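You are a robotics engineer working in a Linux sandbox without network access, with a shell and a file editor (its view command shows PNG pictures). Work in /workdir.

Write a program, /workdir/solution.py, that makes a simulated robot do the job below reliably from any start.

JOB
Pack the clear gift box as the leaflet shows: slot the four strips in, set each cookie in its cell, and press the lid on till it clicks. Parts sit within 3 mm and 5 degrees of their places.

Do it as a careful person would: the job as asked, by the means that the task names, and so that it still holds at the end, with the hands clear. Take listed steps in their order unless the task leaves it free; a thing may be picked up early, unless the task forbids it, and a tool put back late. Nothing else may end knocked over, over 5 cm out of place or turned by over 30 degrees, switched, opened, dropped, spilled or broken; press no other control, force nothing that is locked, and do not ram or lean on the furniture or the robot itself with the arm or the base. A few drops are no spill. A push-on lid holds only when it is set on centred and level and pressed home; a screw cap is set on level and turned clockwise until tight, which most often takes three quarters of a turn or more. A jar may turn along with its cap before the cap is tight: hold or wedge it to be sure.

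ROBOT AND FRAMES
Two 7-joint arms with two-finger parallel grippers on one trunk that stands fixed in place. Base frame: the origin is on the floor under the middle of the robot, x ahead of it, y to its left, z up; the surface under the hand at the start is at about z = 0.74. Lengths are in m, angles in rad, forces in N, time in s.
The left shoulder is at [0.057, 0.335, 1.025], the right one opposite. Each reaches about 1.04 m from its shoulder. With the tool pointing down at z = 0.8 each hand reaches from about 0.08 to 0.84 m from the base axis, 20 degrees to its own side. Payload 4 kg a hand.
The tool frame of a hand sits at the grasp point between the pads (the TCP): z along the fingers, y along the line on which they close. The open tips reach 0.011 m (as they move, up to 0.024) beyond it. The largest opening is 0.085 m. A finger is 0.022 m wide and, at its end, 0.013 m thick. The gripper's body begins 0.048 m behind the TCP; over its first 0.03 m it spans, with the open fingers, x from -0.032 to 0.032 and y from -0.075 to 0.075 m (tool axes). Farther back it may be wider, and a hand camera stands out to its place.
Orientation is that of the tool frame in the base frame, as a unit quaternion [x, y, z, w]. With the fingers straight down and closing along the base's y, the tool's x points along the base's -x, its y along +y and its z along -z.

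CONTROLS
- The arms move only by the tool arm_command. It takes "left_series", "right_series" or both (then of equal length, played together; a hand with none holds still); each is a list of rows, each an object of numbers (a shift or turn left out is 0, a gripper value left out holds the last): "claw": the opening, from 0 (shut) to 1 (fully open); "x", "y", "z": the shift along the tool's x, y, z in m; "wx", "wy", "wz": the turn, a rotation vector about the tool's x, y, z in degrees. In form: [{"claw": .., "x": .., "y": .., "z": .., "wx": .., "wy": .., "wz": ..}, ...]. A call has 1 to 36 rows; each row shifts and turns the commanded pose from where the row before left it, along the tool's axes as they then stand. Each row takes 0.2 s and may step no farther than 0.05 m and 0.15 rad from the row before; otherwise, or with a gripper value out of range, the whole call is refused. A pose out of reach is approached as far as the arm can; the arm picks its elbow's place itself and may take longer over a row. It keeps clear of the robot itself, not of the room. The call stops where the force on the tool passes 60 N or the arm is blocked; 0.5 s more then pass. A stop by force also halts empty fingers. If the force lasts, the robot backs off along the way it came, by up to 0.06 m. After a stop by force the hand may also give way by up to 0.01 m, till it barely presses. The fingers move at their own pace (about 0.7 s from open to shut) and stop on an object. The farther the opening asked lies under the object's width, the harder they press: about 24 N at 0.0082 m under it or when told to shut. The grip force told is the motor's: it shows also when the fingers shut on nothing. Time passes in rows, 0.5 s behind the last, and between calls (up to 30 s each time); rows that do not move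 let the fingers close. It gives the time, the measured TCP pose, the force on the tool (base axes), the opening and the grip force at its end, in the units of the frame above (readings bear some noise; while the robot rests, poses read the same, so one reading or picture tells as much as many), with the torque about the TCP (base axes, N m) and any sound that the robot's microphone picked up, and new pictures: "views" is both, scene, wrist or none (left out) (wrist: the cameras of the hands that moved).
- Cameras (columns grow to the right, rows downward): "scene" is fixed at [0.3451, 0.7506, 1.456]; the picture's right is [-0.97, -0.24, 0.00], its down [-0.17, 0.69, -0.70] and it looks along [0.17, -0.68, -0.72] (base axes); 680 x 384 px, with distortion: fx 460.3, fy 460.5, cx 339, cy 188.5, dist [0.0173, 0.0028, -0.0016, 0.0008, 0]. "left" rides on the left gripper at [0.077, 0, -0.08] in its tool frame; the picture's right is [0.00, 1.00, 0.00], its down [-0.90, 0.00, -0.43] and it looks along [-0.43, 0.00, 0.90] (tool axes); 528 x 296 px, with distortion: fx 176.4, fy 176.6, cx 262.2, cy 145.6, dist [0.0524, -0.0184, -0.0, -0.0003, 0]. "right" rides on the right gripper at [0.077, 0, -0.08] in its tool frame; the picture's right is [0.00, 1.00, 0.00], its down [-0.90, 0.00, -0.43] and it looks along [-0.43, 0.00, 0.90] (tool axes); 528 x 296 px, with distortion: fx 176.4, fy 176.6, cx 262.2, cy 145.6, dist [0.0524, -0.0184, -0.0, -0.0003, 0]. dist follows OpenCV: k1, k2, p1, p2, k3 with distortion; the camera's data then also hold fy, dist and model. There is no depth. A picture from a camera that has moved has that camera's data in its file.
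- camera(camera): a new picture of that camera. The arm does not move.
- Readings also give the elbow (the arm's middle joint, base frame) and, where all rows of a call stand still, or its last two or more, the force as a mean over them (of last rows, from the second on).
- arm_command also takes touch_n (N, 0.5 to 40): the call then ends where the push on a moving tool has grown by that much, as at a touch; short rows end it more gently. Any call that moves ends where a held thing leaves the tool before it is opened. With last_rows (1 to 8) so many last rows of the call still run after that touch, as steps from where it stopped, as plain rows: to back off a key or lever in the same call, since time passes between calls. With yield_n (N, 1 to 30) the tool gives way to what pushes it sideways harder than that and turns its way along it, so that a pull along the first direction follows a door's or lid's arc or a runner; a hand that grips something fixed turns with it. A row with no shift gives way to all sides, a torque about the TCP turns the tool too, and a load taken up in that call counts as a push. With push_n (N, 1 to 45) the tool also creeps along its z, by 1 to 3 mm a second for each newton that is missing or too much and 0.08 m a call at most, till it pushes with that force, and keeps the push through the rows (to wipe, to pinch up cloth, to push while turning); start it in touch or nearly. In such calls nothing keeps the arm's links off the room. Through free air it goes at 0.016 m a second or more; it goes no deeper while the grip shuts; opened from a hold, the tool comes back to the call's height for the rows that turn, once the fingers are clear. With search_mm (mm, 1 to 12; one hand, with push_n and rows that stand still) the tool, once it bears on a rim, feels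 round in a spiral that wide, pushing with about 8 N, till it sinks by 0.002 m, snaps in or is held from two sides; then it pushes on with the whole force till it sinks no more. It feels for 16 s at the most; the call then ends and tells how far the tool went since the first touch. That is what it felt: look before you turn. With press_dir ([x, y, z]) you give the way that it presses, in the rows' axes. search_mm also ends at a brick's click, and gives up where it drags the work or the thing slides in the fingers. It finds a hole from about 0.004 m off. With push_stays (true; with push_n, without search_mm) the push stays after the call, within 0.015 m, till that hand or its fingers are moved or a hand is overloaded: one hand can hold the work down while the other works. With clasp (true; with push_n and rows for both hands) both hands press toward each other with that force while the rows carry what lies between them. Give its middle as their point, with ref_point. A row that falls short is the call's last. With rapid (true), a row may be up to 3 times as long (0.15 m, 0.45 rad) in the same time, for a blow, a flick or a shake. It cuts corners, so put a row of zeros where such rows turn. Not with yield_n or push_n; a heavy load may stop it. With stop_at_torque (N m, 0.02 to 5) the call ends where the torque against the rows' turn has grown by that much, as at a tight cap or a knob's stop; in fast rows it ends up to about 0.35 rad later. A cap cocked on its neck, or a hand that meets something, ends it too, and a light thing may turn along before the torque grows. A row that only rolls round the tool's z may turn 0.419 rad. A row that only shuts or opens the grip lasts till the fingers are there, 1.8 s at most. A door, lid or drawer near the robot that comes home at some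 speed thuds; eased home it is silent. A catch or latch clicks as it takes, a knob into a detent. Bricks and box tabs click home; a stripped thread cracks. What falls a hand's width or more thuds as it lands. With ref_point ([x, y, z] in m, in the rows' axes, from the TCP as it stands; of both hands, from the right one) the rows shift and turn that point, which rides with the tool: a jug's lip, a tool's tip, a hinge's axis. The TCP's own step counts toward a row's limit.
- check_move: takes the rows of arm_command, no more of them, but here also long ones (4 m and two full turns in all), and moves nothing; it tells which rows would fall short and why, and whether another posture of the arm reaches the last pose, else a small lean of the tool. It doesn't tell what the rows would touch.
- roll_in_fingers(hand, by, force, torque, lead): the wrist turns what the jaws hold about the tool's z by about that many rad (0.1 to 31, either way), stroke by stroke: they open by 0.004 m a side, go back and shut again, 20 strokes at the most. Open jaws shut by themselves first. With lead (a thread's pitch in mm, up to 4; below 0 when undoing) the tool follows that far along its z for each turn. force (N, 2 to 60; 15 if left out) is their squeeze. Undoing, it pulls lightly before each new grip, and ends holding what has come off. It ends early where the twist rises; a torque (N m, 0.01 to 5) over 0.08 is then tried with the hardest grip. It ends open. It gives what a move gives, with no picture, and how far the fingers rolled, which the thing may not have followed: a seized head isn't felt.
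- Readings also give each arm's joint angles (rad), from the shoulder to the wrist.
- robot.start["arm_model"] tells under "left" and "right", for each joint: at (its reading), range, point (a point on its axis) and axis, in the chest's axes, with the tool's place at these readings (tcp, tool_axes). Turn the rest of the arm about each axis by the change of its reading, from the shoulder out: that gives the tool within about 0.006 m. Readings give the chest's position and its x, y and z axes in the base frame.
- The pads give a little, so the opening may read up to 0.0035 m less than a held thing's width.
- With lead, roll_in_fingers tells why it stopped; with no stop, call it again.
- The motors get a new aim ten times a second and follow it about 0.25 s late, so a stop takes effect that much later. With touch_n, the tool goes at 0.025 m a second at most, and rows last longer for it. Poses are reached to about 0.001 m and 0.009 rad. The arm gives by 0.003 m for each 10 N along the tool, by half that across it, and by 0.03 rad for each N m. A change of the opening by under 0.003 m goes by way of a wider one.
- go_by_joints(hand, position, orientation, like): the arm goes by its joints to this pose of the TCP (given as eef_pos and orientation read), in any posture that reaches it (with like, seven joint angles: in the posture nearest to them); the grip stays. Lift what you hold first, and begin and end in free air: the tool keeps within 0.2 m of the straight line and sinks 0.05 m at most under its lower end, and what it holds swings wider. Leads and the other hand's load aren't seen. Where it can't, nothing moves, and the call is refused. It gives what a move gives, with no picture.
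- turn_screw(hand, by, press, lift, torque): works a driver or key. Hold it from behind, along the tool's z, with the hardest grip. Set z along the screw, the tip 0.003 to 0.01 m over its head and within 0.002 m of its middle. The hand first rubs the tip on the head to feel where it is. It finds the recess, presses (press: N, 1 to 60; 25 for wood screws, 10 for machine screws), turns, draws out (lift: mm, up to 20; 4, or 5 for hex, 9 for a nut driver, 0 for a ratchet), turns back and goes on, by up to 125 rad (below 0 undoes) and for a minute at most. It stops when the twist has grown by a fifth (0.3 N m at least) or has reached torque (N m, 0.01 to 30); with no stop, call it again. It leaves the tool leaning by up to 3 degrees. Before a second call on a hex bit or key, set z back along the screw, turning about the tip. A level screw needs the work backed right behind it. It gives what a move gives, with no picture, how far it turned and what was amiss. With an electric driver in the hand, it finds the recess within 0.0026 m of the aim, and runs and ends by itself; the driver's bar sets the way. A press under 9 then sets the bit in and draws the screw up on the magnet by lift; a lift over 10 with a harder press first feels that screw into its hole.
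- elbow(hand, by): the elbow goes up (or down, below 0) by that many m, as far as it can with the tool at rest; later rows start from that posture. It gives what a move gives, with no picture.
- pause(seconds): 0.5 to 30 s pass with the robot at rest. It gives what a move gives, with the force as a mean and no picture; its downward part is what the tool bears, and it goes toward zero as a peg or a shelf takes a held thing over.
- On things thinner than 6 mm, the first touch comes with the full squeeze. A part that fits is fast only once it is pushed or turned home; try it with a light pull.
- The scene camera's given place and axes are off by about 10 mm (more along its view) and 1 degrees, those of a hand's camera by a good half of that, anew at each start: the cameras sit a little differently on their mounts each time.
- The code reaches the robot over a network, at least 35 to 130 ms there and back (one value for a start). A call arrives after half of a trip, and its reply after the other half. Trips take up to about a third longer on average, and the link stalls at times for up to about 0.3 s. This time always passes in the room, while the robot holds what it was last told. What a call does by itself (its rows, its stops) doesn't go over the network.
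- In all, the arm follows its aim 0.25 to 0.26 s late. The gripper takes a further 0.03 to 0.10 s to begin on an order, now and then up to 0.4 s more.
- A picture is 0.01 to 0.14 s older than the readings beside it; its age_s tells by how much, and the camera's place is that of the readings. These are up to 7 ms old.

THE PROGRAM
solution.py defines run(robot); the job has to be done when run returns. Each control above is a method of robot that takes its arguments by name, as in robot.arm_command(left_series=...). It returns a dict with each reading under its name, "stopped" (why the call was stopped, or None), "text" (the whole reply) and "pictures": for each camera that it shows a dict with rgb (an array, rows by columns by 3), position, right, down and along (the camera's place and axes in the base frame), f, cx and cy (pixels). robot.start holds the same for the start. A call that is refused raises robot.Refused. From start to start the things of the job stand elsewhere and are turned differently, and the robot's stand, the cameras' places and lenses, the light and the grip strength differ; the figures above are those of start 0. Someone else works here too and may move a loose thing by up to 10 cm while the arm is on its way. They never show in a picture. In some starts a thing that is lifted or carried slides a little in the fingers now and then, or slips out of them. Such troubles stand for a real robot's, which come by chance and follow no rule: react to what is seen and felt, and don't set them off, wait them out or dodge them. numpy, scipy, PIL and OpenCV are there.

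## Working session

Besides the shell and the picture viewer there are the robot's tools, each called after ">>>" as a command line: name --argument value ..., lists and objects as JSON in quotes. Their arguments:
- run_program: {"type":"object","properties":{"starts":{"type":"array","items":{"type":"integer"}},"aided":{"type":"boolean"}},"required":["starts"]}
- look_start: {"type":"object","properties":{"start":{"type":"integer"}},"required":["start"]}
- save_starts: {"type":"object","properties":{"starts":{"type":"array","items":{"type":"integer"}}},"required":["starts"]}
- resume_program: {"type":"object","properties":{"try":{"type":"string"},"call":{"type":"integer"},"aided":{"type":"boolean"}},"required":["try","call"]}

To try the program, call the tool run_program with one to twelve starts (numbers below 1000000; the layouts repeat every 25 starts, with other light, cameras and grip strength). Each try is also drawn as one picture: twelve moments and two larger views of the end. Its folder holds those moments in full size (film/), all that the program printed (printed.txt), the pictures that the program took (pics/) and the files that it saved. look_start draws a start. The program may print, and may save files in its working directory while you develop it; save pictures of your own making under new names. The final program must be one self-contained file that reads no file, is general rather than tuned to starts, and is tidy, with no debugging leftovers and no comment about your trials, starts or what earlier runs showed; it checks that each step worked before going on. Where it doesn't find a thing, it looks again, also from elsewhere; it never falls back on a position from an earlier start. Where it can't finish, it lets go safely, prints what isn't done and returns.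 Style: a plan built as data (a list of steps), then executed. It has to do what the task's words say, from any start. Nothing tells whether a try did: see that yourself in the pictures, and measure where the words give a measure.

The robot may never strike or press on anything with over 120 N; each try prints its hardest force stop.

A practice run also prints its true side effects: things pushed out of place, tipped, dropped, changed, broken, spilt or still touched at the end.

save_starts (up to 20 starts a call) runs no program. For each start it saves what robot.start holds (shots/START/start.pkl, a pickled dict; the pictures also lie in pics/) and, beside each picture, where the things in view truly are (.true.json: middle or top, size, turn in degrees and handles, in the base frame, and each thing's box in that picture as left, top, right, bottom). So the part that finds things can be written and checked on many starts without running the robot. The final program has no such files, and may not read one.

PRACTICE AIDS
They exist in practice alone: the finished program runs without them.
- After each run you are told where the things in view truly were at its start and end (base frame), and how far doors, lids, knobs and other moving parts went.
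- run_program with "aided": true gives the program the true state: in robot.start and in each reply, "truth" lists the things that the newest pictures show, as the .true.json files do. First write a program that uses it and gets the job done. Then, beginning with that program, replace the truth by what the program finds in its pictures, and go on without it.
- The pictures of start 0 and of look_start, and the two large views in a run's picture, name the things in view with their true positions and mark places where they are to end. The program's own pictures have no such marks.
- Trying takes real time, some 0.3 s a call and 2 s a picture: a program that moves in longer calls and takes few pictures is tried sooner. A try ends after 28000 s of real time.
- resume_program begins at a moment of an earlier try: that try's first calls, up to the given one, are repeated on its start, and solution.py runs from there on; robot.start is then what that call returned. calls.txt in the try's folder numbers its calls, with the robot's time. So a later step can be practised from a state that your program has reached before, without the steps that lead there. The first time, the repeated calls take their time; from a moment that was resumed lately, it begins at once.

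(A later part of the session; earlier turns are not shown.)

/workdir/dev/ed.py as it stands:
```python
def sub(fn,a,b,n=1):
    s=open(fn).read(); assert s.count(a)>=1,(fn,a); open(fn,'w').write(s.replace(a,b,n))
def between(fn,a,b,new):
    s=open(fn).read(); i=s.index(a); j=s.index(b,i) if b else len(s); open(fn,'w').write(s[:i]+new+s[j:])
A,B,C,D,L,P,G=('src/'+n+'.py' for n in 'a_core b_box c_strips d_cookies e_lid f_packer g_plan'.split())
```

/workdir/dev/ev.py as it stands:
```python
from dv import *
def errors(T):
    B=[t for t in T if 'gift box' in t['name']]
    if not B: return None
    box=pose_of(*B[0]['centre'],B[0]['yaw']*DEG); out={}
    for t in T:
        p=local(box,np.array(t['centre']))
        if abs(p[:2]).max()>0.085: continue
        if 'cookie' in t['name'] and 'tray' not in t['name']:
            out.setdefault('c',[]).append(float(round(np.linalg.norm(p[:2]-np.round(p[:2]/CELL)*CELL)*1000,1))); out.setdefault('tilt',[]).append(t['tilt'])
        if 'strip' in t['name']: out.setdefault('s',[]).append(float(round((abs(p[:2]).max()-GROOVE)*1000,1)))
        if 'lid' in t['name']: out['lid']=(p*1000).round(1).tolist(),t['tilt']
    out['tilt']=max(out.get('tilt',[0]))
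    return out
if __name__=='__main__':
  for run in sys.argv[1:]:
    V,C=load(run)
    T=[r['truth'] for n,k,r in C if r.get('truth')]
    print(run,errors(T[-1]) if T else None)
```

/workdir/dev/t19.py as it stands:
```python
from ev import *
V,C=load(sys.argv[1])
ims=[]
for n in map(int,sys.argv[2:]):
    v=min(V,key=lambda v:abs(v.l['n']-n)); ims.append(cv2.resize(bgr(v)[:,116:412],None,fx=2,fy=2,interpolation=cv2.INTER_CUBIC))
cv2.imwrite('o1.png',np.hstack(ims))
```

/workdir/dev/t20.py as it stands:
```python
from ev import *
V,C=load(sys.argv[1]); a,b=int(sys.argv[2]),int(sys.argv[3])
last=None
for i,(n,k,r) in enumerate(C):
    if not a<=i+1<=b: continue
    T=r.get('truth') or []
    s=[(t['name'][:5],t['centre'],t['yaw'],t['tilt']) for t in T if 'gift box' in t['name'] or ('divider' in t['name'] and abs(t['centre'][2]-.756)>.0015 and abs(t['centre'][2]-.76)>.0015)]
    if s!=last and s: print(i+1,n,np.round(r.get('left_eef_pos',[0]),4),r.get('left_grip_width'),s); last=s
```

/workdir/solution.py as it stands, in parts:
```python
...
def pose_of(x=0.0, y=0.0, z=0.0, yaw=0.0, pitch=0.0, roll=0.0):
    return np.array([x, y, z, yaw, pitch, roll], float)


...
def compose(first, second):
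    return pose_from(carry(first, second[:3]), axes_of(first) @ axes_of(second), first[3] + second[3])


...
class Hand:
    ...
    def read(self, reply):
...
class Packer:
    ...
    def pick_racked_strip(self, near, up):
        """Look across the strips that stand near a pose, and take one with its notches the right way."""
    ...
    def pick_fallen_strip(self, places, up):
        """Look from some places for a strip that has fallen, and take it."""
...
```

```bash
cd /workdir/dev; sed 's/  */ /g' ../runs/038_start1098/dev.txt | awk '$1>=55 && $1<=300' | grep -v "^ *[0-9]* entry" | cut -c1-72 | tr '\n' '|' | cut -c1-3800; python t20.py 038_start1098 60 270 | cut -c1-190 | head -12; python t19.py 038_start1098 80 92 215
```

```text
 56 held [-0.7 0.6 -9.1 -0. -0. -0. ] 0.89| 56 stands [ 0.2 0.8 -0.1] 0.99| 59 home [ 0.1 -0.1 -0.7 0.1 0. -0.3] [0.3 0.7 1.2]| 61 done slot in the near strip, notches up| 63 pressed 0.3 [-0.4 0.8 2.5]| 63 done press down the near strip, notches up| 67 strip [586.5 244.3 772. 80.9 -0. 0. ] 0.96| 69 grip strip [ 0.3 -0. -9.5 -0. -0. 0. ] 0.0028 [-0.2 0.5 0.2]| 73 slot in the far strip, notches up: dropped| 82 bar [651.8 234.5 760.7 80.9 -0.1 88.6] 0.86| 82 bar [619.3 239.6 760.8 81. -0. 88. ] 0.87| 82 bar [651.8 234.5 760.7 80.9 -0.1 88.6] 0.86| 82 bar [522.1 127.4 753.4 86.3 -0. 88.4] 0.9| 82 bar [522.1 127.5 753.4 86.3 -0.1 88.4] 0.9| 96 bar [616.2 238.2 762.5 81.1 0.2 -80.3] 0.74| 96 bar [650.8 235.3 763.6 81.1 0.2 89.9] 0.89| 96 bar [651.5 239.4 763.6 81.1 0.1 89.9] 0.85|110 bar [618.9 237.5 762.4 81.2 0.2 85.9] 0.74|110 bar [650.9 235.6 763.2 81.1 0.4 89.4] 0.9|124 bar [615.5 238.8 761. 81. 0.2 -75.1] 0.74|124 bar [650.6 235.8 763.7 81.1 0.2 90. ] 0.9|138 bar [616.4 239.6 759.5 81. 0.2 -76.4] 0.74|138 bar [651.1 234.6 762.3 81.1 0.2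 88.3] 0.92|138 bar [651. 233.7 762.4 81.1 0.3 88.3] 0.86|156 bar [618.9 238.1 761.9 81.1 0.2 86.8] 0.75|156 bar [650.8 235.2 763.1 81.1 0.4 -89.7] 0.9|168 slot in the far strip, notches up: no strip was found|177 bar [651.7 234.3 760.6 80.8 -0.3 88.6] 0.86|177 bar [619.3 239.4 760.6 80.9 -0.2 87.9] 0.86|177 bar [656.9 265.7 760.5 80.5 -0.5 88.5] 0.57|177 bar [647.1 205.9 760.8 81. -0. 88.7] 0.73|177 bar [522.4 130.4 753.1 86.4 0.2 88.2] 0.81|177 bar [522.2 127.1 753.1 86.4 0.2 88.2] 0.88|191 bar [616. 240.2 760.8 81.1 0.2 -75.7] 0.74|191 bar [650.9 235.5 763.4 81.1 0. 89.8] 0.89|205 bar [616. 240.5 761.1 81.1 0.2 -76.2] 0.73|205 bar [650.8 235.6 763.5 81.1 0.1 89.2] 0.9|211 strip [521.4 128. 772. 86.3 -0. 0. ] 0.9|213 grip strip [ 0.4 -0.1 -9.3 -0. 0. 0. ] 0.0033 [ 0. 1. -0.3]|216 box [-2.8 0.4 0. 1.7] 0.98 0.98 0.98|216 held [ 1. 1. -9.3 0. -0. -0. ] 0.87|218 held [ 1. 1. -9.3 -0. -0. 0. ] 0.85|218 stands [-0.5 0.4 -0. ] 0.99|223 home [ 0.3 0.7 8.8 -0. 0.2 -0.1] [-0.7 0. 1. ]|226 home [ 0.1 1. 8.3 -0. -0.1 0.2] [-0.4 -0.5 0.4]|229 home [-0.6 0.2 8.3 -0. -0.1 0.2] [-0.5 1.3 1. ]|232 home [ 0.3 0.5 8.5 -0. -0.1 0.2] [ 0.4 -0.3 1. ]|235 home [-0.4 2.3 8.3 -0. -0.1 0.2] [-0.3 -0.6 0.5]|238 home [ 0.5 -0.8 8.5 -0. -0.1 0.2] [-0.3 0.4 -0.4]|241 home [-0.4 0.6 8.3 -0. -0.1 0.2] [-0.2 -0.7 -0.1]|244 home [ 0.4 0.2 8.4 -0. -0.1 0.2] [ 0.4 -0.6 -0.3]|247 home [ 0. 2. 8.4 -0. -0.1 0.2] [-0.4 -0.3 0.5]|250 home [ 0.8 -1.9 8.5 -0. -0.1 0.2] [ 0.7 -0.4 0.1]|256 spot 0.63 1.0|256 slot in the far strip, notches up: the strip does not go into its gr|265 bar [521.7 128. 752.4 86. -0. 87.9] 0.97|268 slide [-32.7 1.8] 0.4 True|270 slid [-32.5 0.3 0.9 0.2 0.2 0.1] [ 1.1 -0.1 3.1] None|273 box [-0.1 -0. 0. -5.5] 0.99 0.99 0.99|279 bar [520.8 128.9 753.8 86.1 0.1 -87.1] 0.9|279 room True True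 0.0 [0. 0.] [0. 0.]|281 strip [520.9 127.9 765.8 86.1 0.1 -0. ] 0.95|283 grip strip [-0.3 -0.2 -8.9 0. 0. -0. ] 0.003 [-0.2 -0.2 -0.2]|286 box [0.2 0.1 0. 1.9] 0.97 0.97 0.97|286 held [-0.6 0.7 -8.9 0. -0. 0. ] 0.9|288 held [-0.7 0.7 -8.9 0. -0. 0. ] 0.93|288 stands [-0.2 1.7 0. ] 1.0|293 home [-0.3 0.8 1.4 -0.1 -0.1 -0.1] [ 0. -0.1 0.1]|295 done slot in the far strip, notches up|297 pressed 0.1 [ 0.1 -0.2 0.7]|297 done press down the far strip, notches up|
60 arm_command [0.3915 0.1251 0.776 ] 0.0141 [('clear', [0.418, 0.124, 0.758], -93.0, 0)]
70 arm_command [0.5863 0.2459 0.8349] 0.0028 [('clear', [0.418, 0.124, 0.758], -93.0, 0), ('red d', [0.586, 0.247, 0.813], -99.0, 0)]
71 arm_command [0.522  0.1272 0.8341] 0.0028 [('clear', [0.418, 0.124, 0.758], -93.0, 0), ('red d', [0.522, 0.128, 0.81], -94.0, 0)]
72 arm_command [0.5219 0.1273 0.834 ] 0.01 [('clear', [0.418, 0.124, 0.758], -93.0, 0), ('red d', [0.522, 0.128, 0.752], -94.0, 0)]
212 arm_command [0.5211 0.127  0.7814] 0.02 [('clear', [0.415, 0.124, 0.758], -93.0, 0), ('red d', [0.522, 0.128, 0.752], -94.0, 0)]
213 arm_command [0.5211 0.127  0.7814] 0.0033 [('clear', [0.415, 0.124, 0.758], -93.0, 0), ('red d', [0.521, 0.128, 0.752], -94.0, 1)]
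214 arm_command [0.521  0.1273 0.8336] 0.0033 [('clear', [0.415, 0.124, 0.758], -93.0, 0), ('red d', [0.521, 0.128, 0.804], -94.0, 1)]
215 arm_command [0.4197 0.1552 0.8705] 0.0029 [('clear', [0.415, 0.124, 0.758], -93.0, 0), ('red d', [0.42, 0.156, 0.841], -93.0, 1)]
217 arm_command [0.4414 0.1214 0.8167] 0.0029 [('clear', [0.415, 0.124, 0.758], -93.0, 0), ('red d', [0.441, 0.123, 0.787], -93.0, 1)]
219 arm_command [0.4414 0.1215 0.8213] 0.0029 [('clear', [0.415, 0.124, 0.758], -93.0, 0), ('red d', [0.441, 0.123, 0.792], -93.0, 1)]
220 arm_command [0.4427 0.1214 0.8153] 0.0029 [('clear', [0.415, 0.124, 0.758], -93.0, 0), ('red d', [0.443, 0.123, 0.786], -93.0, 1)]
221 arm_command [0.4431 0.1204 0.8176] 0.0029 [('clear', [0.415, 0.124, 0.758], -93.0, 0), ('red d', [0.443, 0.122, 0.788], -93.0, 0)]
```

View /workdir/dev/o1.png

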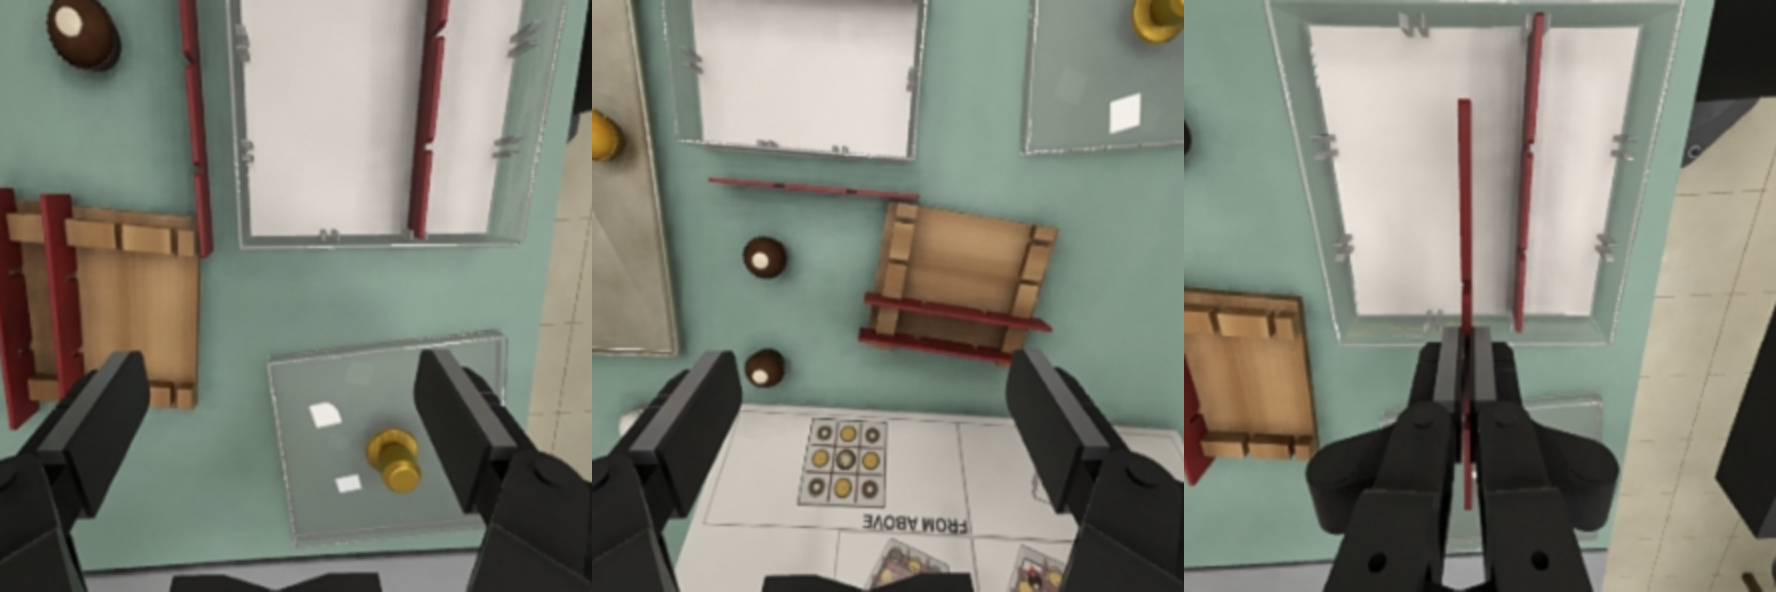

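```bash
cd /workdir/dev; cat > e7.py <<'E'
from ed import *
between(P,'''            if not bars:
                return None
''','''        if self.astray and self.pick_fallen_strip(np''','''            for bar in bars:
                if self.rack is not None and self.pick_fallen_strip([compose(bar, pose_of(y=y)) for y in (-0.04, 0.04)], up):
                    return self.hand.load
            return self.pick_racked_strip(bars[0], up) if bars else None

''')
E
python e7.py; rm -rf src_v9; cp -r src src_v9; cat src/*.py wrap.py > ../solution.py; python -c "import ast;ast.parse(open('../solution.py').read())"
```

```text
(no output)
```

>>> run_program --starts '[2010,2011,2012,2013,2003,2005,2006,2014,2023,2024,2016,2017]' --aided true

```text
start 2010: the program ran to its end; ended at 622 s after 281 calls; force stops 0; side effects: none; picture: runs/039_start2010/film.png
truly, at the start (base frame, m): clear gift box middle [0.469, 0.145, 0.758], turned 169.0 degrees; red divider strip middle [0.647, 0.21, 0.76], turned -82.0 degrees; red divider strip middle [0.679, 0.215, 0.76], turned -82.0 degrees; red divider strip middle [0.712, 0.22, 0.76], turned -82.0 degrees; red divider strip middle [0.745, 0.224, 0.76], turned -82.0 degrees; white sugar cookie middle [0.631, 0.063, 0.753], turned 63.0 degrees; yellow pineapple cookie middle [0.371, -0.046, 0.753], turned -52.0 degrees; yellow pineapple cookie middle [0.475, -0.071, 0.757], turned 96.0 degrees; yellow pineapple cookie middle [0.433, -0.184, 0.753], turned 121.0 degrees; yellow pineapple cookie middle [0.681, -0.028, 0.757], turned 26.0 degrees; brown cocoa cookie middle [0.748, -0.173, 0.753], turned 120.0 degrees; brown cocoa cookie middle [0.526, -0.169, 0.753], turned 112.0 degrees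; brown cocoa cookie middle [0.554, -0.061, 0.757], turned -141.0 degrees; brown cocoa cookie middle [0.676, -0.189, 0.753], turned 29.0 degrees; clear square lid middle [0.464, 0.364, 0.76], turned 81.0 degrees; long cookie tray middle [0.558, -0.057, 0.744], turned -90.0 degrees
truly, at the end (base frame, m): clear gift box middle [0.469, 0.143, 0.758], turned 169.0 degrees; red divider strip middle [0.443, 0.149, 0.756], turned -101.0 degrees; red divider strip middle [0.495, 0.138, 0.756], turned -101.0 degrees; red divider strip middle [0.474, 0.17, 0.756], turned -11.0 degrees; red divider strip middle [0.464, 0.117, 0.756], turned -11.0 degrees; white sugar cookie middle [0.469, 0.143, 0.757], turned 63.0 degrees; yellow pineapple cookie middle [0.522, 0.132, 0.757], turned -50.0 degrees; yellow pineapple cookie middle [0.48, 0.195, 0.757], turned 47.0 degrees; yellow pineapple cookie middle [0.416, 0.154, 0.757], turned 123.0 degrees; yellow pineapple cookie middle [0.46, 0.091, 0.757], turned 1.0 degrees; brown cocoa cookie middle [0.428, 0.207, 0.757], turned 120.0 degrees; brown cocoa cookie middle [0.511, 0.081, 0.757], turned 113.0 degrees; brown cocoa cookie middle [0.53, 0.185, 0.757], turned -137.0 degrees; brown cocoa cookie middle [0.406, 0.101, 0.757], turned 26.0 degrees; clear square lid middle [0.469, 0.143, 0.787], turned 79.0 degrees; green dotted ring middle [0.447, -0.453, 0.765], turned -90.0 degrees
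281 The box is packed and shut.

start 2011: the program ran to its end; ended at 743 s after 332 calls; force stops 0; side effects: none; picture: runs/039_start2011/film.png
truly, at the start (base frame, m): clear gift box middle [0.502, 0.184, 0.758], turned -6.0 degrees; red divider strip middle [0.684, 0.332, 0.76], turned -98.0 degrees; red divider strip middle [0.716, 0.327, 0.76], turned -98.0 degrees; red divider strip middle [0.749, 0.322, 0.76], turned -98.0 degrees; red divider strip middle [0.782, 0.318, 0.76], turned -98.0 degrees; white sugar cookie middle [0.573, -0.13, 0.753], turned 160.0 degrees; yellow pineapple cookie middle [0.593, 0.029, 0.757], turned 145.0 degrees; yellow pineapple cookie middle [0.753, 0.023, 0.757], turned 77.0 degrees; yellow pineapple cookie middle [0.824, -0.102, 0.753], turned -50.0 degrees; yellow pineapple cookie middle [0.663, 0.042, 0.757], turned 27.0 degrees; brown cocoa cookie middle [0.66, -0.159, 0.753], turned -93.0 degrees; brown cocoa cookie middle [0.757, -0.151, 0.753], turned 155.0 degrees; brown cocoa cookie middle [0.732, 0.154, 0.753], turned 142.0 degrees; brown cocoa cookie middle [0.792, 0.091, 0.753], turned -90.0 degrees; clear square lid middle [0.526, 0.402, 0.76], turned -77.0 degrees; yellow fluted disc middle [0.497, -0.231, 0.761], turned -90.0 degrees
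truly, at the end (base frame, m): clear gift box middle [0.502, 0.181, 0.758], turned -6.0 degrees; red divider strip middle [0.475, 0.184, 0.756], turned -96.0 degrees; red divider strip middle [0.528, 0.178, 0.756], turned -96.0 degrees; red divider strip middle [0.504, 0.207, 0.756], turned 174.0 degrees; red divider strip middle [0.499, 0.154, 0.756], turned 174.0 degrees; white sugar cookie middle [0.502, 0.182, 0.757], turned 162.0 degrees; yellow pineapple cookie middle [0.554, 0.175, 0.757], turned -148.0 degrees; yellow pineapple cookie middle [0.449, 0.187, 0.757], turned 83.0 degrees; yellow pineapple cookie middle [0.507, 0.234, 0.757], turned -8.0 degrees; yellow pineapple cookie middle [0.496, 0.127, 0.757], turned 79.0 degrees; brown cocoa cookie middle [0.56, 0.229, 0.757], turned -134.0 degrees; brown cocoa cookie middle [0.455, 0.241, 0.757], turned 154.0 degrees; brown cocoa cookie middle [0.442, 0.133, 0.757], turned 145.0 degrees; brown cocoa cookie middle [0.549, 0.122, 0.757], turned -88.0 degrees; clear square lid middle [0.502, 0.181, 0.787], turned -96.0 degrees; green dotted ring middle [0.497, -0.403, 0.765], turned -90.0 degrees
196 ll (-1, 0): the yellow cookie is no longer where it was seen
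332 The box is packed and shut.

start 2012: the program ran to its end; ended at 644 s after 292 calls; force stops 0; side effects: none; picture: runs/039_start2012/film.png
truly, at the start (base frame, m): clear gift box middle [0.364, 0.137, 0.758], turned -91.0 degrees; red divider strip middle [0.503, 0.21, 0.76], turned -93.0 degrees; red divider strip middle [0.536, 0.208, 0.76], turned -93.0 degrees; red divider strip middle [0.569, 0.206, 0.76], turned -93.0 degrees; red divider strip middle [0.602, 0.205, 0.76], turned -93.0 degrees; white sugar cookie middle [0.578, 0.035, 0.753], turned 36.0 degrees; yellow pineapple cookie middle [0.277, -0.083, 0.753], turned -114.0 degrees; yellow pineapple cookie middle [0.463, -0.152, 0.753], turned -174.0 degrees; yellow pineapple cookie middle [0.364, -0.079, 0.757], turned -62.0 degrees; yellow pineapple cookie middle [0.501, 0.062, 0.753], turned -55.0 degrees; brown cocoa cookie middle [0.527, -0.195, 0.753], turned 105.0 degrees; brown cocoa cookie middle [0.519, -0.03, 0.757], turned -95.0 degrees; brown cocoa cookie middle [0.328, -0.017, 0.757], turned 121.0 degrees; brown cocoa cookie middle [0.56, 0.093, 0.753], turned 90.0 degrees; clear square lid middle [0.37, 0.409, 0.76], turned 167.0 degrees; long cookie tray middle [0.458, -0.057, 0.744], turned -90.0 degrees
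truly, at the end (base frame, m): clear gift box middle [0.363, 0.135, 0.758], turned -91.0 degrees; red divider strip middle [0.337, 0.136, 0.756], turned -91.0 degrees; red divider strip middle [0.389, 0.135, 0.756], turned -91.0 degrees; red divider strip middle [0.363, 0.162, 0.756], turned 179.0 degrees; red divider strip middle [0.363, 0.109, 0.756], turned 179.0 degrees; white sugar cookie middle [0.364, 0.137, 0.757], turned 39.0 degrees; yellow pineapple cookie middle [0.364, 0.189, 0.757], turned -38.0 degrees; yellow pineapple cookie middle [0.362, 0.082, 0.757], turned -171.0 degrees; yellow pineapple cookie middle [0.417, 0.134, 0.757], turned -112.0 degrees; yellow pineapple cookie middle [0.309, 0.137, 0.757], turned -89.0 degrees; brown cocoa cookie middle [0.415, 0.082, 0.757], turned 101.0 degrees; brown cocoa cookie middle [0.31, 0.191, 0.757], turned -61.0 degrees; brown cocoa cookie middle [0.417, 0.187, 0.757], turned 119.0 degrees; brown cocoa cookie middle [0.309, 0.083, 0.757], turned 84.0 degrees; clear square lid middle [0.363, 0.135, 0.787], turned 179.0 degrees; green dotted ring middle [0.347, -0.453, 0.765], turned -90.0 degrees
292 The box is packed and shut.

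start 2013: the program ran to its end; ended at 775 s after 338 calls; force stops 0; side effects: none; picture: runs/039_start2013/film.png
truly, at the start (base frame, m): clear gift box middle [0.533, 0.197, 0.758], turned -97.0 degrees; red divider strip middle [0.685, 0.312, 0.76], turned -61.0 degrees; red divider strip middle [0.714, 0.328, 0.76], turned -61.0 degrees; red divider strip middle [0.743, 0.344, 0.76], turned -61.0 degrees; red divider strip middle [0.772, 0.36, 0.76], turned -61.0 degrees; white sugar cookie middle [0.68, 0.172, 0.753], turned 41.0 degrees; yellow pineapple cookie middle [0.532, 0.041, 0.757], turned 162.0 degrees; yellow pineapple cookie middle [0.641, -0.155, 0.753], turned 5.0 degrees; yellow pineapple cookie middle [0.522, -0.137, 0.753], turned -165.0 degrees; yellow pineapple cookie middle [0.694, -0.139, 0.753], turned 96.0 degrees; brown cocoa cookie middle [0.453, -0.114, 0.753], turned -118.0 degrees; brown cocoa cookie middle [0.832, -0.093, 0.753], turned 104.0 degrees; brown cocoa cookie middle [0.637, 0.005, 0.757], turned -32.0 degrees; brown cocoa cookie middle [0.742, 0.105, 0.753], turned 3.0 degrees; clear square lid middle [0.512, 0.498, 0.76], turned -83.0 degrees; blue grooved ring middle [0.583, -0.231, 0.765], turned -90.0 degrees
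truly, at the end (base frame, m): clear gift box middle [0.533, 0.194, 0.758], turned -97.0 degrees; red divider strip middle [0.506, 0.198, 0.756], turned -97.0 degrees; red divider strip middle [0.559, 0.191, 0.756], turned -97.0 degrees; red divider strip middle [0.536, 0.221, 0.756], turned -7.0 degrees; red divider strip middle [0.529, 0.168, 0.756], turned -7.0 degrees; white sugar cookie middle [0.532, 0.195, 0.757], turned 41.0 degrees; yellow pineapple cookie middle [0.48, 0.201, 0.757], turned 164.0 degrees; yellow pineapple cookie middle [0.586, 0.189, 0.757], turned -95.0 degrees; yellow pineapple cookie middle [0.54, 0.247, 0.757], turned 135.0 degrees; yellow pineapple cookie middle [0.527, 0.142, 0.757], turned 163.0 degrees; brown cocoa cookie middle [0.474, 0.148, 0.757], turned -120.0 degrees; brown cocoa cookie middle [0.579, 0.134, 0.757], turned 99.0 degrees; brown cocoa cookie middle [0.485, 0.254, 0.757], turned -38.0 degrees; brown cocoa cookie middle [0.592, 0.242, 0.757], turned 2.0 degrees; clear square lid middle [0.533, 0.194, 0.787], turned -97.0 degrees; green dotted ring middle [0.497, -0.403, 0.765], turned -90.0 degrees
165 ell (1, 0): the yellow cookie is no longer where it was seen
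338 The box is packed and shut.

start 2003: the program ran to its end; ended at 683 s after 302 calls; force stops 0; side effects: none; picture: runs/039_start2003/film.png
truly, at the start (base frame, m): 
truly, at the end (base frame, m): 
203  (0, -1): the fingers met something beside the yellow cookie
302 The box is packed and shut.

start 2005: the program ran to its end; ended at 607 s after 278 calls; force stops 0; side effects: none; picture: runs/039_start2005/film.png
truly, at the start (base frame, m): 
truly, at the end (base frame, m): clear gift box middle [0.356, 0.075, 0.758], turned -92.0 degrees; red divider strip middle [0.329, 0.076, 0.756], turned -92.0 degrees; red divider strip middle [0.382, 0.074, 0.756], turned -92.0 degrees; red divider strip middle [0.357, 0.102, 0.756], turned 178.0 degrees; red divider strip middle [0.355, 0.048, 0.756], turned 178.0 degrees; white sugar cookie middle [0.355, 0.075, 0.757], turned 144.0 degrees; yellow pineapple cookie middle [0.409, 0.073, 0.757], turned 104.0 degrees; yellow pineapple cookie middle [0.358, 0.128, 0.757], turned -153.0 degrees; yellow pineapple cookie middle [0.303, 0.078, 0.757], turned 14.0 degrees; yellow pineapple cookie middle [0.353, 0.022, 0.757], turned 69.0 degrees; brown cocoa cookie middle [0.305, 0.13, 0.757], turned 106.0 degrees; brown cocoa cookie middle [0.411, 0.127, 0.757], turned -157.0 degrees; brown cocoa cookie middle [0.407, 0.019, 0.757], turned 18.0 degrees; brown cocoa cookie middle [0.299, 0.023, 0.757], turned 116.0 degrees; clear square lid middle [0.356, 0.075, 0.787], turned -92.0 degrees; green dotted ring middle [0.347, -0.503, 0.765], turned -90.0 degrees
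278 The box is packed and shut.

start 2006: the program ran to its end; ended at 649 s after 291 calls; force stops 0; side effects: none; picture: runs/039_start2006/film.png
truly, at the start (base frame, m): 
truly, at the end (base frame, m): clear gift box middle [0.41, 0.022, 0.758], turned -93.0 degrees; red divider strip middle [0.384, 0.024, 0.756], turned -94.0 degrees; red divider strip middle [0.437, 0.02, 0.756], turned -94.0 degrees; red divider strip middle [0.412, 0.049, 0.756], turned 177.0 degrees; red divider strip middle [0.409, -0.004, 0.756], turned 176.0 degrees; white sugar cookie middle [0.411, 0.021, 0.757], turned 44.0 degrees; yellow pineapple cookie middle [0.358, 0.025, 0.757], turned -120.0 degrees; yellow pineapple cookie middle [0.463, 0.019, 0.757], turned 82.0 degrees; yellow pineapple cookie middle [0.407, -0.031, 0.757], turned -76.0 degrees; yellow pineapple cookie middle [0.413, 0.075, 0.757], turned 22.0 degrees; brown cocoa cookie middle [0.36, 0.079, 0.757], turned 90.0 degrees; brown cocoa cookie middle [0.467, 0.073, 0.757], turned -8.0 degrees; brown cocoa cookie middle [0.46, -0.035, 0.757], turned -126.0 degrees; brown cocoa cookie middle [0.354, -0.026, 0.757], turned -5.0 degrees; clear square lid middle [0.41, 0.022, 0.787], turned -93.0 degrees; yellow fluted disc middle [0.397, -0.467, 0.761], turned -90.0 degrees
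291 The box is packed and shut.

start 2014: the program ran to its end; ended at 641 s after 289 calls; force stops 0; side effects: none; picture: runs/039_start2014/film.png
truly, at the start (base frame, m): 
truly, at the end (base frame, m): clear gift box middle [0.471, 0.027, 0.758], turned -93.0 degrees; red divider strip middle [0.444, 0.028, 0.756], turned -93.0 degrees; red divider strip middle [0.497, 0.026, 0.756], turned -93.0 degrees; red divider strip middle [0.472, 0.053, 0.756], turned -3.0 degrees; red divider strip middle [0.469, 0.0, 0.756], turned -3.0 degrees; white sugar cookie middle [0.471, 0.026, 0.757], turned -143.0 degrees; yellow pineapple cookie middle [0.417, 0.03, 0.757], turned -21.0 degrees; yellow pineapple cookie middle [0.468, -0.026, 0.757], turned -178.0 degrees; yellow pineapple cookie middle [0.474, 0.079, 0.757], turned -143.0 degrees; yellow pineapple cookie middle [0.525, 0.024, 0.757], turned -44.0 degrees; brown cocoa cookie middle [0.415, -0.024, 0.757], turned 83.0 degrees; brown cocoa cookie middle [0.521, -0.029, 0.757], turned -16.0 degrees; brown cocoa cookie middle [0.527, 0.077, 0.757], turned -163.0 degrees; clear square lid middle [0.471, 0.027, 0.787], turned 87.0 degrees; yellow fluted disc middle [0.447, -0.467, 0.761], turned -90.0 degrees; yellow fluted disc middle [0.447, -0.381, 0.761], turned -90.0 degrees
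289 The box is packed and shut.

start 2023: the program ran to its end; ended at 635 s after 289 calls; force stops 0; side effects: none; picture: runs/039_start2023/film.png
truly, at the start (base frame, m): 
truly, at the end (base frame, m): 
289 The box is packed and shut.

start 2024: the program ran to its end; ended at 608 s after 281 calls; force stops 0; side effects: none; picture: runs/039_start2024/film.png
truly, at the start (base frame, m): 
truly, at the end (base frame, m): clear gift box middle [0.47, 0.069, 0.758], turned -98.0 degrees; red divider strip middle [0.444, 0.073, 0.756], turned -98.0 degrees; red divider strip middle [0.496, 0.066, 0.756], turned -98.0 degrees; red divider strip middle [0.473, 0.096, 0.756], turned 172.0 degrees; red divider strip middle [0.467, 0.043, 0.756], turned 172.0 degrees; white sugar cookie middle [0.47, 0.069, 0.757], turned 134.0 degrees; yellow pineapple cookie middle [0.462, 0.017, 0.757], turned 141.0 degrees; yellow pineapple cookie middle [0.477, 0.122, 0.757], turned 151.0 degrees; yellow pineapple cookie middle [0.523, 0.062, 0.757], turned 131.0 degrees; yellow pineapple cookie middle [0.417, 0.076, 0.757], turned 93.0 degrees; brown cocoa cookie middle [0.409, 0.024, 0.757], turned 78.0 degrees; brown cocoa cookie middle [0.515, 0.01, 0.757], turned -104.0 degrees; brown cocoa cookie middle [0.424, 0.13, 0.757], turned 91.0 degrees; brown cocoa cookie middle [0.529, 0.116, 0.757], turned -34.0 degrees; clear square lid middle [0.47, 0.069, 0.787], turned -98.0 degrees; yellow fluted disc middle [0.447, -0.467, 0.761], turned -90.0 degrees
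281 The box is packed and shut.

start 2016: the program ran to its end; ended at 689 s after 309 calls; force stops 0; side effects: none; picture: runs/039_start2016/film.png
truly, at the start (base frame, m): clear gift box middle [0.503, 0.126, 0.758], turned 175.0 degrees; red divider strip middle [0.663, 0.232, 0.76], turned -101.0 degrees; red divider strip middle [0.696, 0.226, 0.76], turned -101.0 degrees; red divider strip middle [0.728, 0.22, 0.76], turned -101.0 degrees; red divider strip middle [0.76, 0.213, 0.76], turned -101.0 degrees; white sugar cookie middle [0.413, -0.107, 0.753], turned 69.0 degrees; yellow pineapple cookie middle [0.681, -0.028, 0.757], turned -2.0 degrees; yellow pineapple cookie middle [0.654, -0.179, 0.753], turned -180.0 degrees; yellow pineapple cookie middle [0.765, 0.07, 0.753], turned -58.0 degrees; yellow pineapple cookie middle [0.755, -0.198, 0.753], turned -134.0 degrees; brown cocoa cookie middle [0.577, -0.174, 0.753], turned 66.0 degrees; brown cocoa cookie middle [0.738, -0.066, 0.757], turned -50.0 degrees; brown cocoa cookie middle [0.601, -0.023, 0.757], turned -17.0 degrees; brown cocoa cookie middle [0.659, 0.057, 0.753], turned 46.0 degrees; clear square lid middle [0.516, 0.337, 0.76], turned 171.0 degrees; yellow fluted disc middle [0.497, -0.281, 0.761], turned -90.0 degrees
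truly, at the end (base frame, m): clear gift box middle [0.505, 0.124, 0.758], turned 174.0 degrees; red divider strip middle [0.478, 0.126, 0.756], turned -96.0 degrees; red divider strip middle [0.531, 0.121, 0.756], turned -96.0 degrees; red divider strip middle [0.507, 0.15, 0.756], turned 174.0 degrees; red divider strip middle [0.502, 0.098, 0.756], turned 174.0 degrees; white sugar cookie middle [0.505, 0.124, 0.757], turned 65.0 degrees; yellow pineapple cookie middle [0.51, 0.176, 0.757], turned -2.0 degrees; yellow pineapple cookie middle [0.557, 0.118, 0.757], turned -165.0 degrees; yellow pineapple cookie middle [0.45, 0.129, 0.757], turned -55.0 degrees; yellow pineapple cookie middle [0.499, 0.071, 0.757], turned -178.0 degrees; brown cocoa cookie middle [0.553, 0.065, 0.757], turned 60.0 degrees; brown cocoa cookie middle [0.563, 0.171, 0.757], turned -54.0 degrees; brown cocoa cookie middle [0.446, 0.077, 0.757], turned -22.0 degrees; brown cocoa cookie middle [0.457, 0.182, 0.757], turned 45.0 degrees; clear square lid middle [0.505, 0.124, 0.787], turned 174.0 degrees; green dotted ring middle [0.497, -0.453, 0.765], turned -90.0 degrees
254 ell (1, -1): the brown cookie is no longer where it was seen
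309 The box is packed and shut.

start 2017: the program ran to its end; ended at 714 s after 321 calls; force stops 0; side effects: none; picture: runs/039_start2017/film.png
truly, at the start (base frame, m): clear gift box middle [0.548, 0.077, 0.758], turned 177.0 degrees; red divider strip middle [0.675, 0.171, 0.76], turned -86.0 degrees; red divider strip middle [0.708, 0.173, 0.76], turned -86.0 degrees; red divider strip middle [0.741, 0.176, 0.76], turned -86.0 degrees; red divider strip middle [0.774, 0.178, 0.76], turned -86.0 degrees; white sugar cookie middle [0.495, -0.192, 0.757], turned -77.0 degrees; yellow pineapple cookie middle [0.611, -0.119, 0.757], turned 19.0 degrees; yellow pineapple cookie middle [0.417, -0.198, 0.753], turned 86.0 degrees; yellow pineapple cookie middle [0.666, -0.289, 0.753], turned 88.0 degrees; yellow pineapple cookie middle [0.509, -0.295, 0.753], turned 90.0 degrees; brown cocoa cookie middle [0.607, -0.193, 0.757], turned -32.0 degrees; brown cocoa cookie middle [0.829, -0.21, 0.753], turned 157.0 degrees; brown cocoa cookie middle [0.774, 0.015, 0.753], turned -33.0 degrees; brown cocoa cookie middle [0.675, -0.035, 0.753], turned -21.0 degrees; clear square lid middle [0.526, 0.294, 0.76], turned -120.0 degrees; long cookie tray middle [0.614, -0.155, 0.744], turned -89.0 degrees
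truly, at the end (base frame, m): 
186 ll (0, -1): the yellow cookie is no longer where it was seen
321 The box is packed and shut.
```

```bash
cd /workdir/dev; ls; wc -l src/*.py wrap.py; python ev.py $(cd ../runs; ls -d 039_*) 2>&1 | tail -60
```

```text
a0.txt
a1.txt
ba1.py
ba2.py
ba3.py
ba4.py
base.py
ck.py
drop.py
drop2.py
drop3.py
drop4.py
dv.py
e1.py
e2.py
e3.py
e4.py
e5.py
e6.py
e7.py
ed.py
ev.py
exp1.py
exp2.py
exp3.py
exp4.py
exp5.py
exp6.py
exp7.py
explore1.py
explore2.py
explore3.py
explore4.py
explore5.py
explore6.py
geo1.py
incell.pkl
kin.py
m1.png
m2.png
m3.png
m4.png
mont.py
o1.png
o2.png
r0.pkl
r1.pkl
reach.py
s1.py
s2.py
s3.py
s4.py
s5.py
s6.py
s7.py
sm.sh
src
src_v3
src_v4
src_v5
src_v6
src_v7
src_v8
src_v9
summ.py
sv1.py
t1.py
t10.py
t11.py
t12.py
t13.py
t14.py
t15.py
t16.py
t17.py
t18.py
t19.py
t2.py
t20.py
t3.py
t4.py
t5.py
t6.py
t7.py
t8.py
t9.py
trk.py
truth.py
vis.py
w2.py
w3.py
w4.py
w5.py
wd.py
wrap.py
x006.npy
y006_0.npy
y006_1.npy
  476 src/a_core.py
   91 src/b_box.py
  158 src/c_strips.py
  139 src/d_cookies.py
   48 src/e_lid.py
  456 src/f_packer.py
   50 src/g_plan.py
   38 wrap.py
 1456 total
039_start2003 {'s': [-0.1, -0.3, 0.7, -0.3], 'c': [1.0, 1.3, 1.5, 1.5, 0.6, 0.3, 1.8, 1.3, 0.8], 'tilt': 0, 'lid': ([0.0, 0.0, 29.0], 0)}
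039_start2005 {'s': [0.4, -0.6, 0.4, 0.4], 'c': [1.0, 0.3, 0.3, 1.2, 1.2, 0.4, 0.6, 1.0, 2.0], 'tilt': 0, 'lid': ([0.0, 0.0, 29.0], 0)}
039_start2006 {'s': [-0.5, 0.5, 0.5, -0.6], 'c': [1.4, 1.2, 0.3, 0.3, 0.3, 1.1, 1.1, 1.1, 2.4], 'tilt': 0, 'lid': ([0.0, 0.0, 29.0], 0)}
039_start2010 {'s': [0.1, -0.1, 0.9, -0.1], 'c': [0.0, 1.1, 0.9, 1.1, 1.2, 1.9, 0.5, 1.5, 0.5], 'tilt': 0, 'lid': ([0.0, 0.0, 29.0], 0)}
039_start2011 {'s': [0.6, -0.4, -0.5, 0.6], 'c': [1.0, 1.1, 0.4, 0.6, 1.1, 0.8, 1.5, 1.5, 0.6], 'tilt': 0, 'lid': ([0.0, 0.0, 29.0], 0)}
039_start2012 {'s': [-0.6, -0.6, 0.4, -0.6], 'c': [2.2, 0.7, 0.3, 0.7, 1.3, 1.3, 1.9, 0.4, 0.4], 'tilt': 0, 'lid': ([0.0, 0.0, 29.0], 0)}
039_start2013 {'s': [0.7, -0.4, 0.6, -0.3], 'c': [1.4, 0.5, 1.5, 0.5, 1.0, 0.6, 0.7, 1.7, 1.6], 'tilt': 0, 'lid': ([0.0, 0.0, 29.0], 0)}
039_start2014 {'s': [0.4, -0.6, -0.6, 0.5], 'c': [1.0, 0.8, 0.3, 1.2, 0.8, 0.6, 0.4, 0.4, 0.6], 'tilt': 0, 'lid': ([0.0, 0.0, 29.0], 0)}
039_start2016 {'s': [0.5, -0.4, -0.5, -0.4], 'c': [0.0, 1.2, 1.1, 2.1, 0.4, 0.7, 0.7, 0.6, 0.8], 'tilt': 0, 'lid': ([0.0, 0.0, 29.0], 0)}
039_start2017 {'s': [-0.5, 0.4, 0.5, -0.5], 'c': [1.0, 0.3, 0.7, 1.2, 1.1, 0.5, 0.5, 1.2, 1.8], 'tilt': 0, 'lid': ([0.0, 0.0, 29.0], 0)}
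039_start2023 {'s': [0.4, -0.5, -0.6, -0.5], 'c': [1.0, 0.8, 0.3, 0.3, 0.3, 1.1, 1.1, 1.1, 1.1], 'tilt': 0, 'lid': ([0.0, 0.0, 29.0], 0)}
039_start2024 {'s': [-0.3, -0.4, 0.6, -0.4], 'c': [0.0, 1.0, 0.5, 0.5, 0.5, 0.9, 1.3, 1.0, 2.0], 'tilt': 0, 'lid': ([0.0, 0.0, 29.0], 0)}
```

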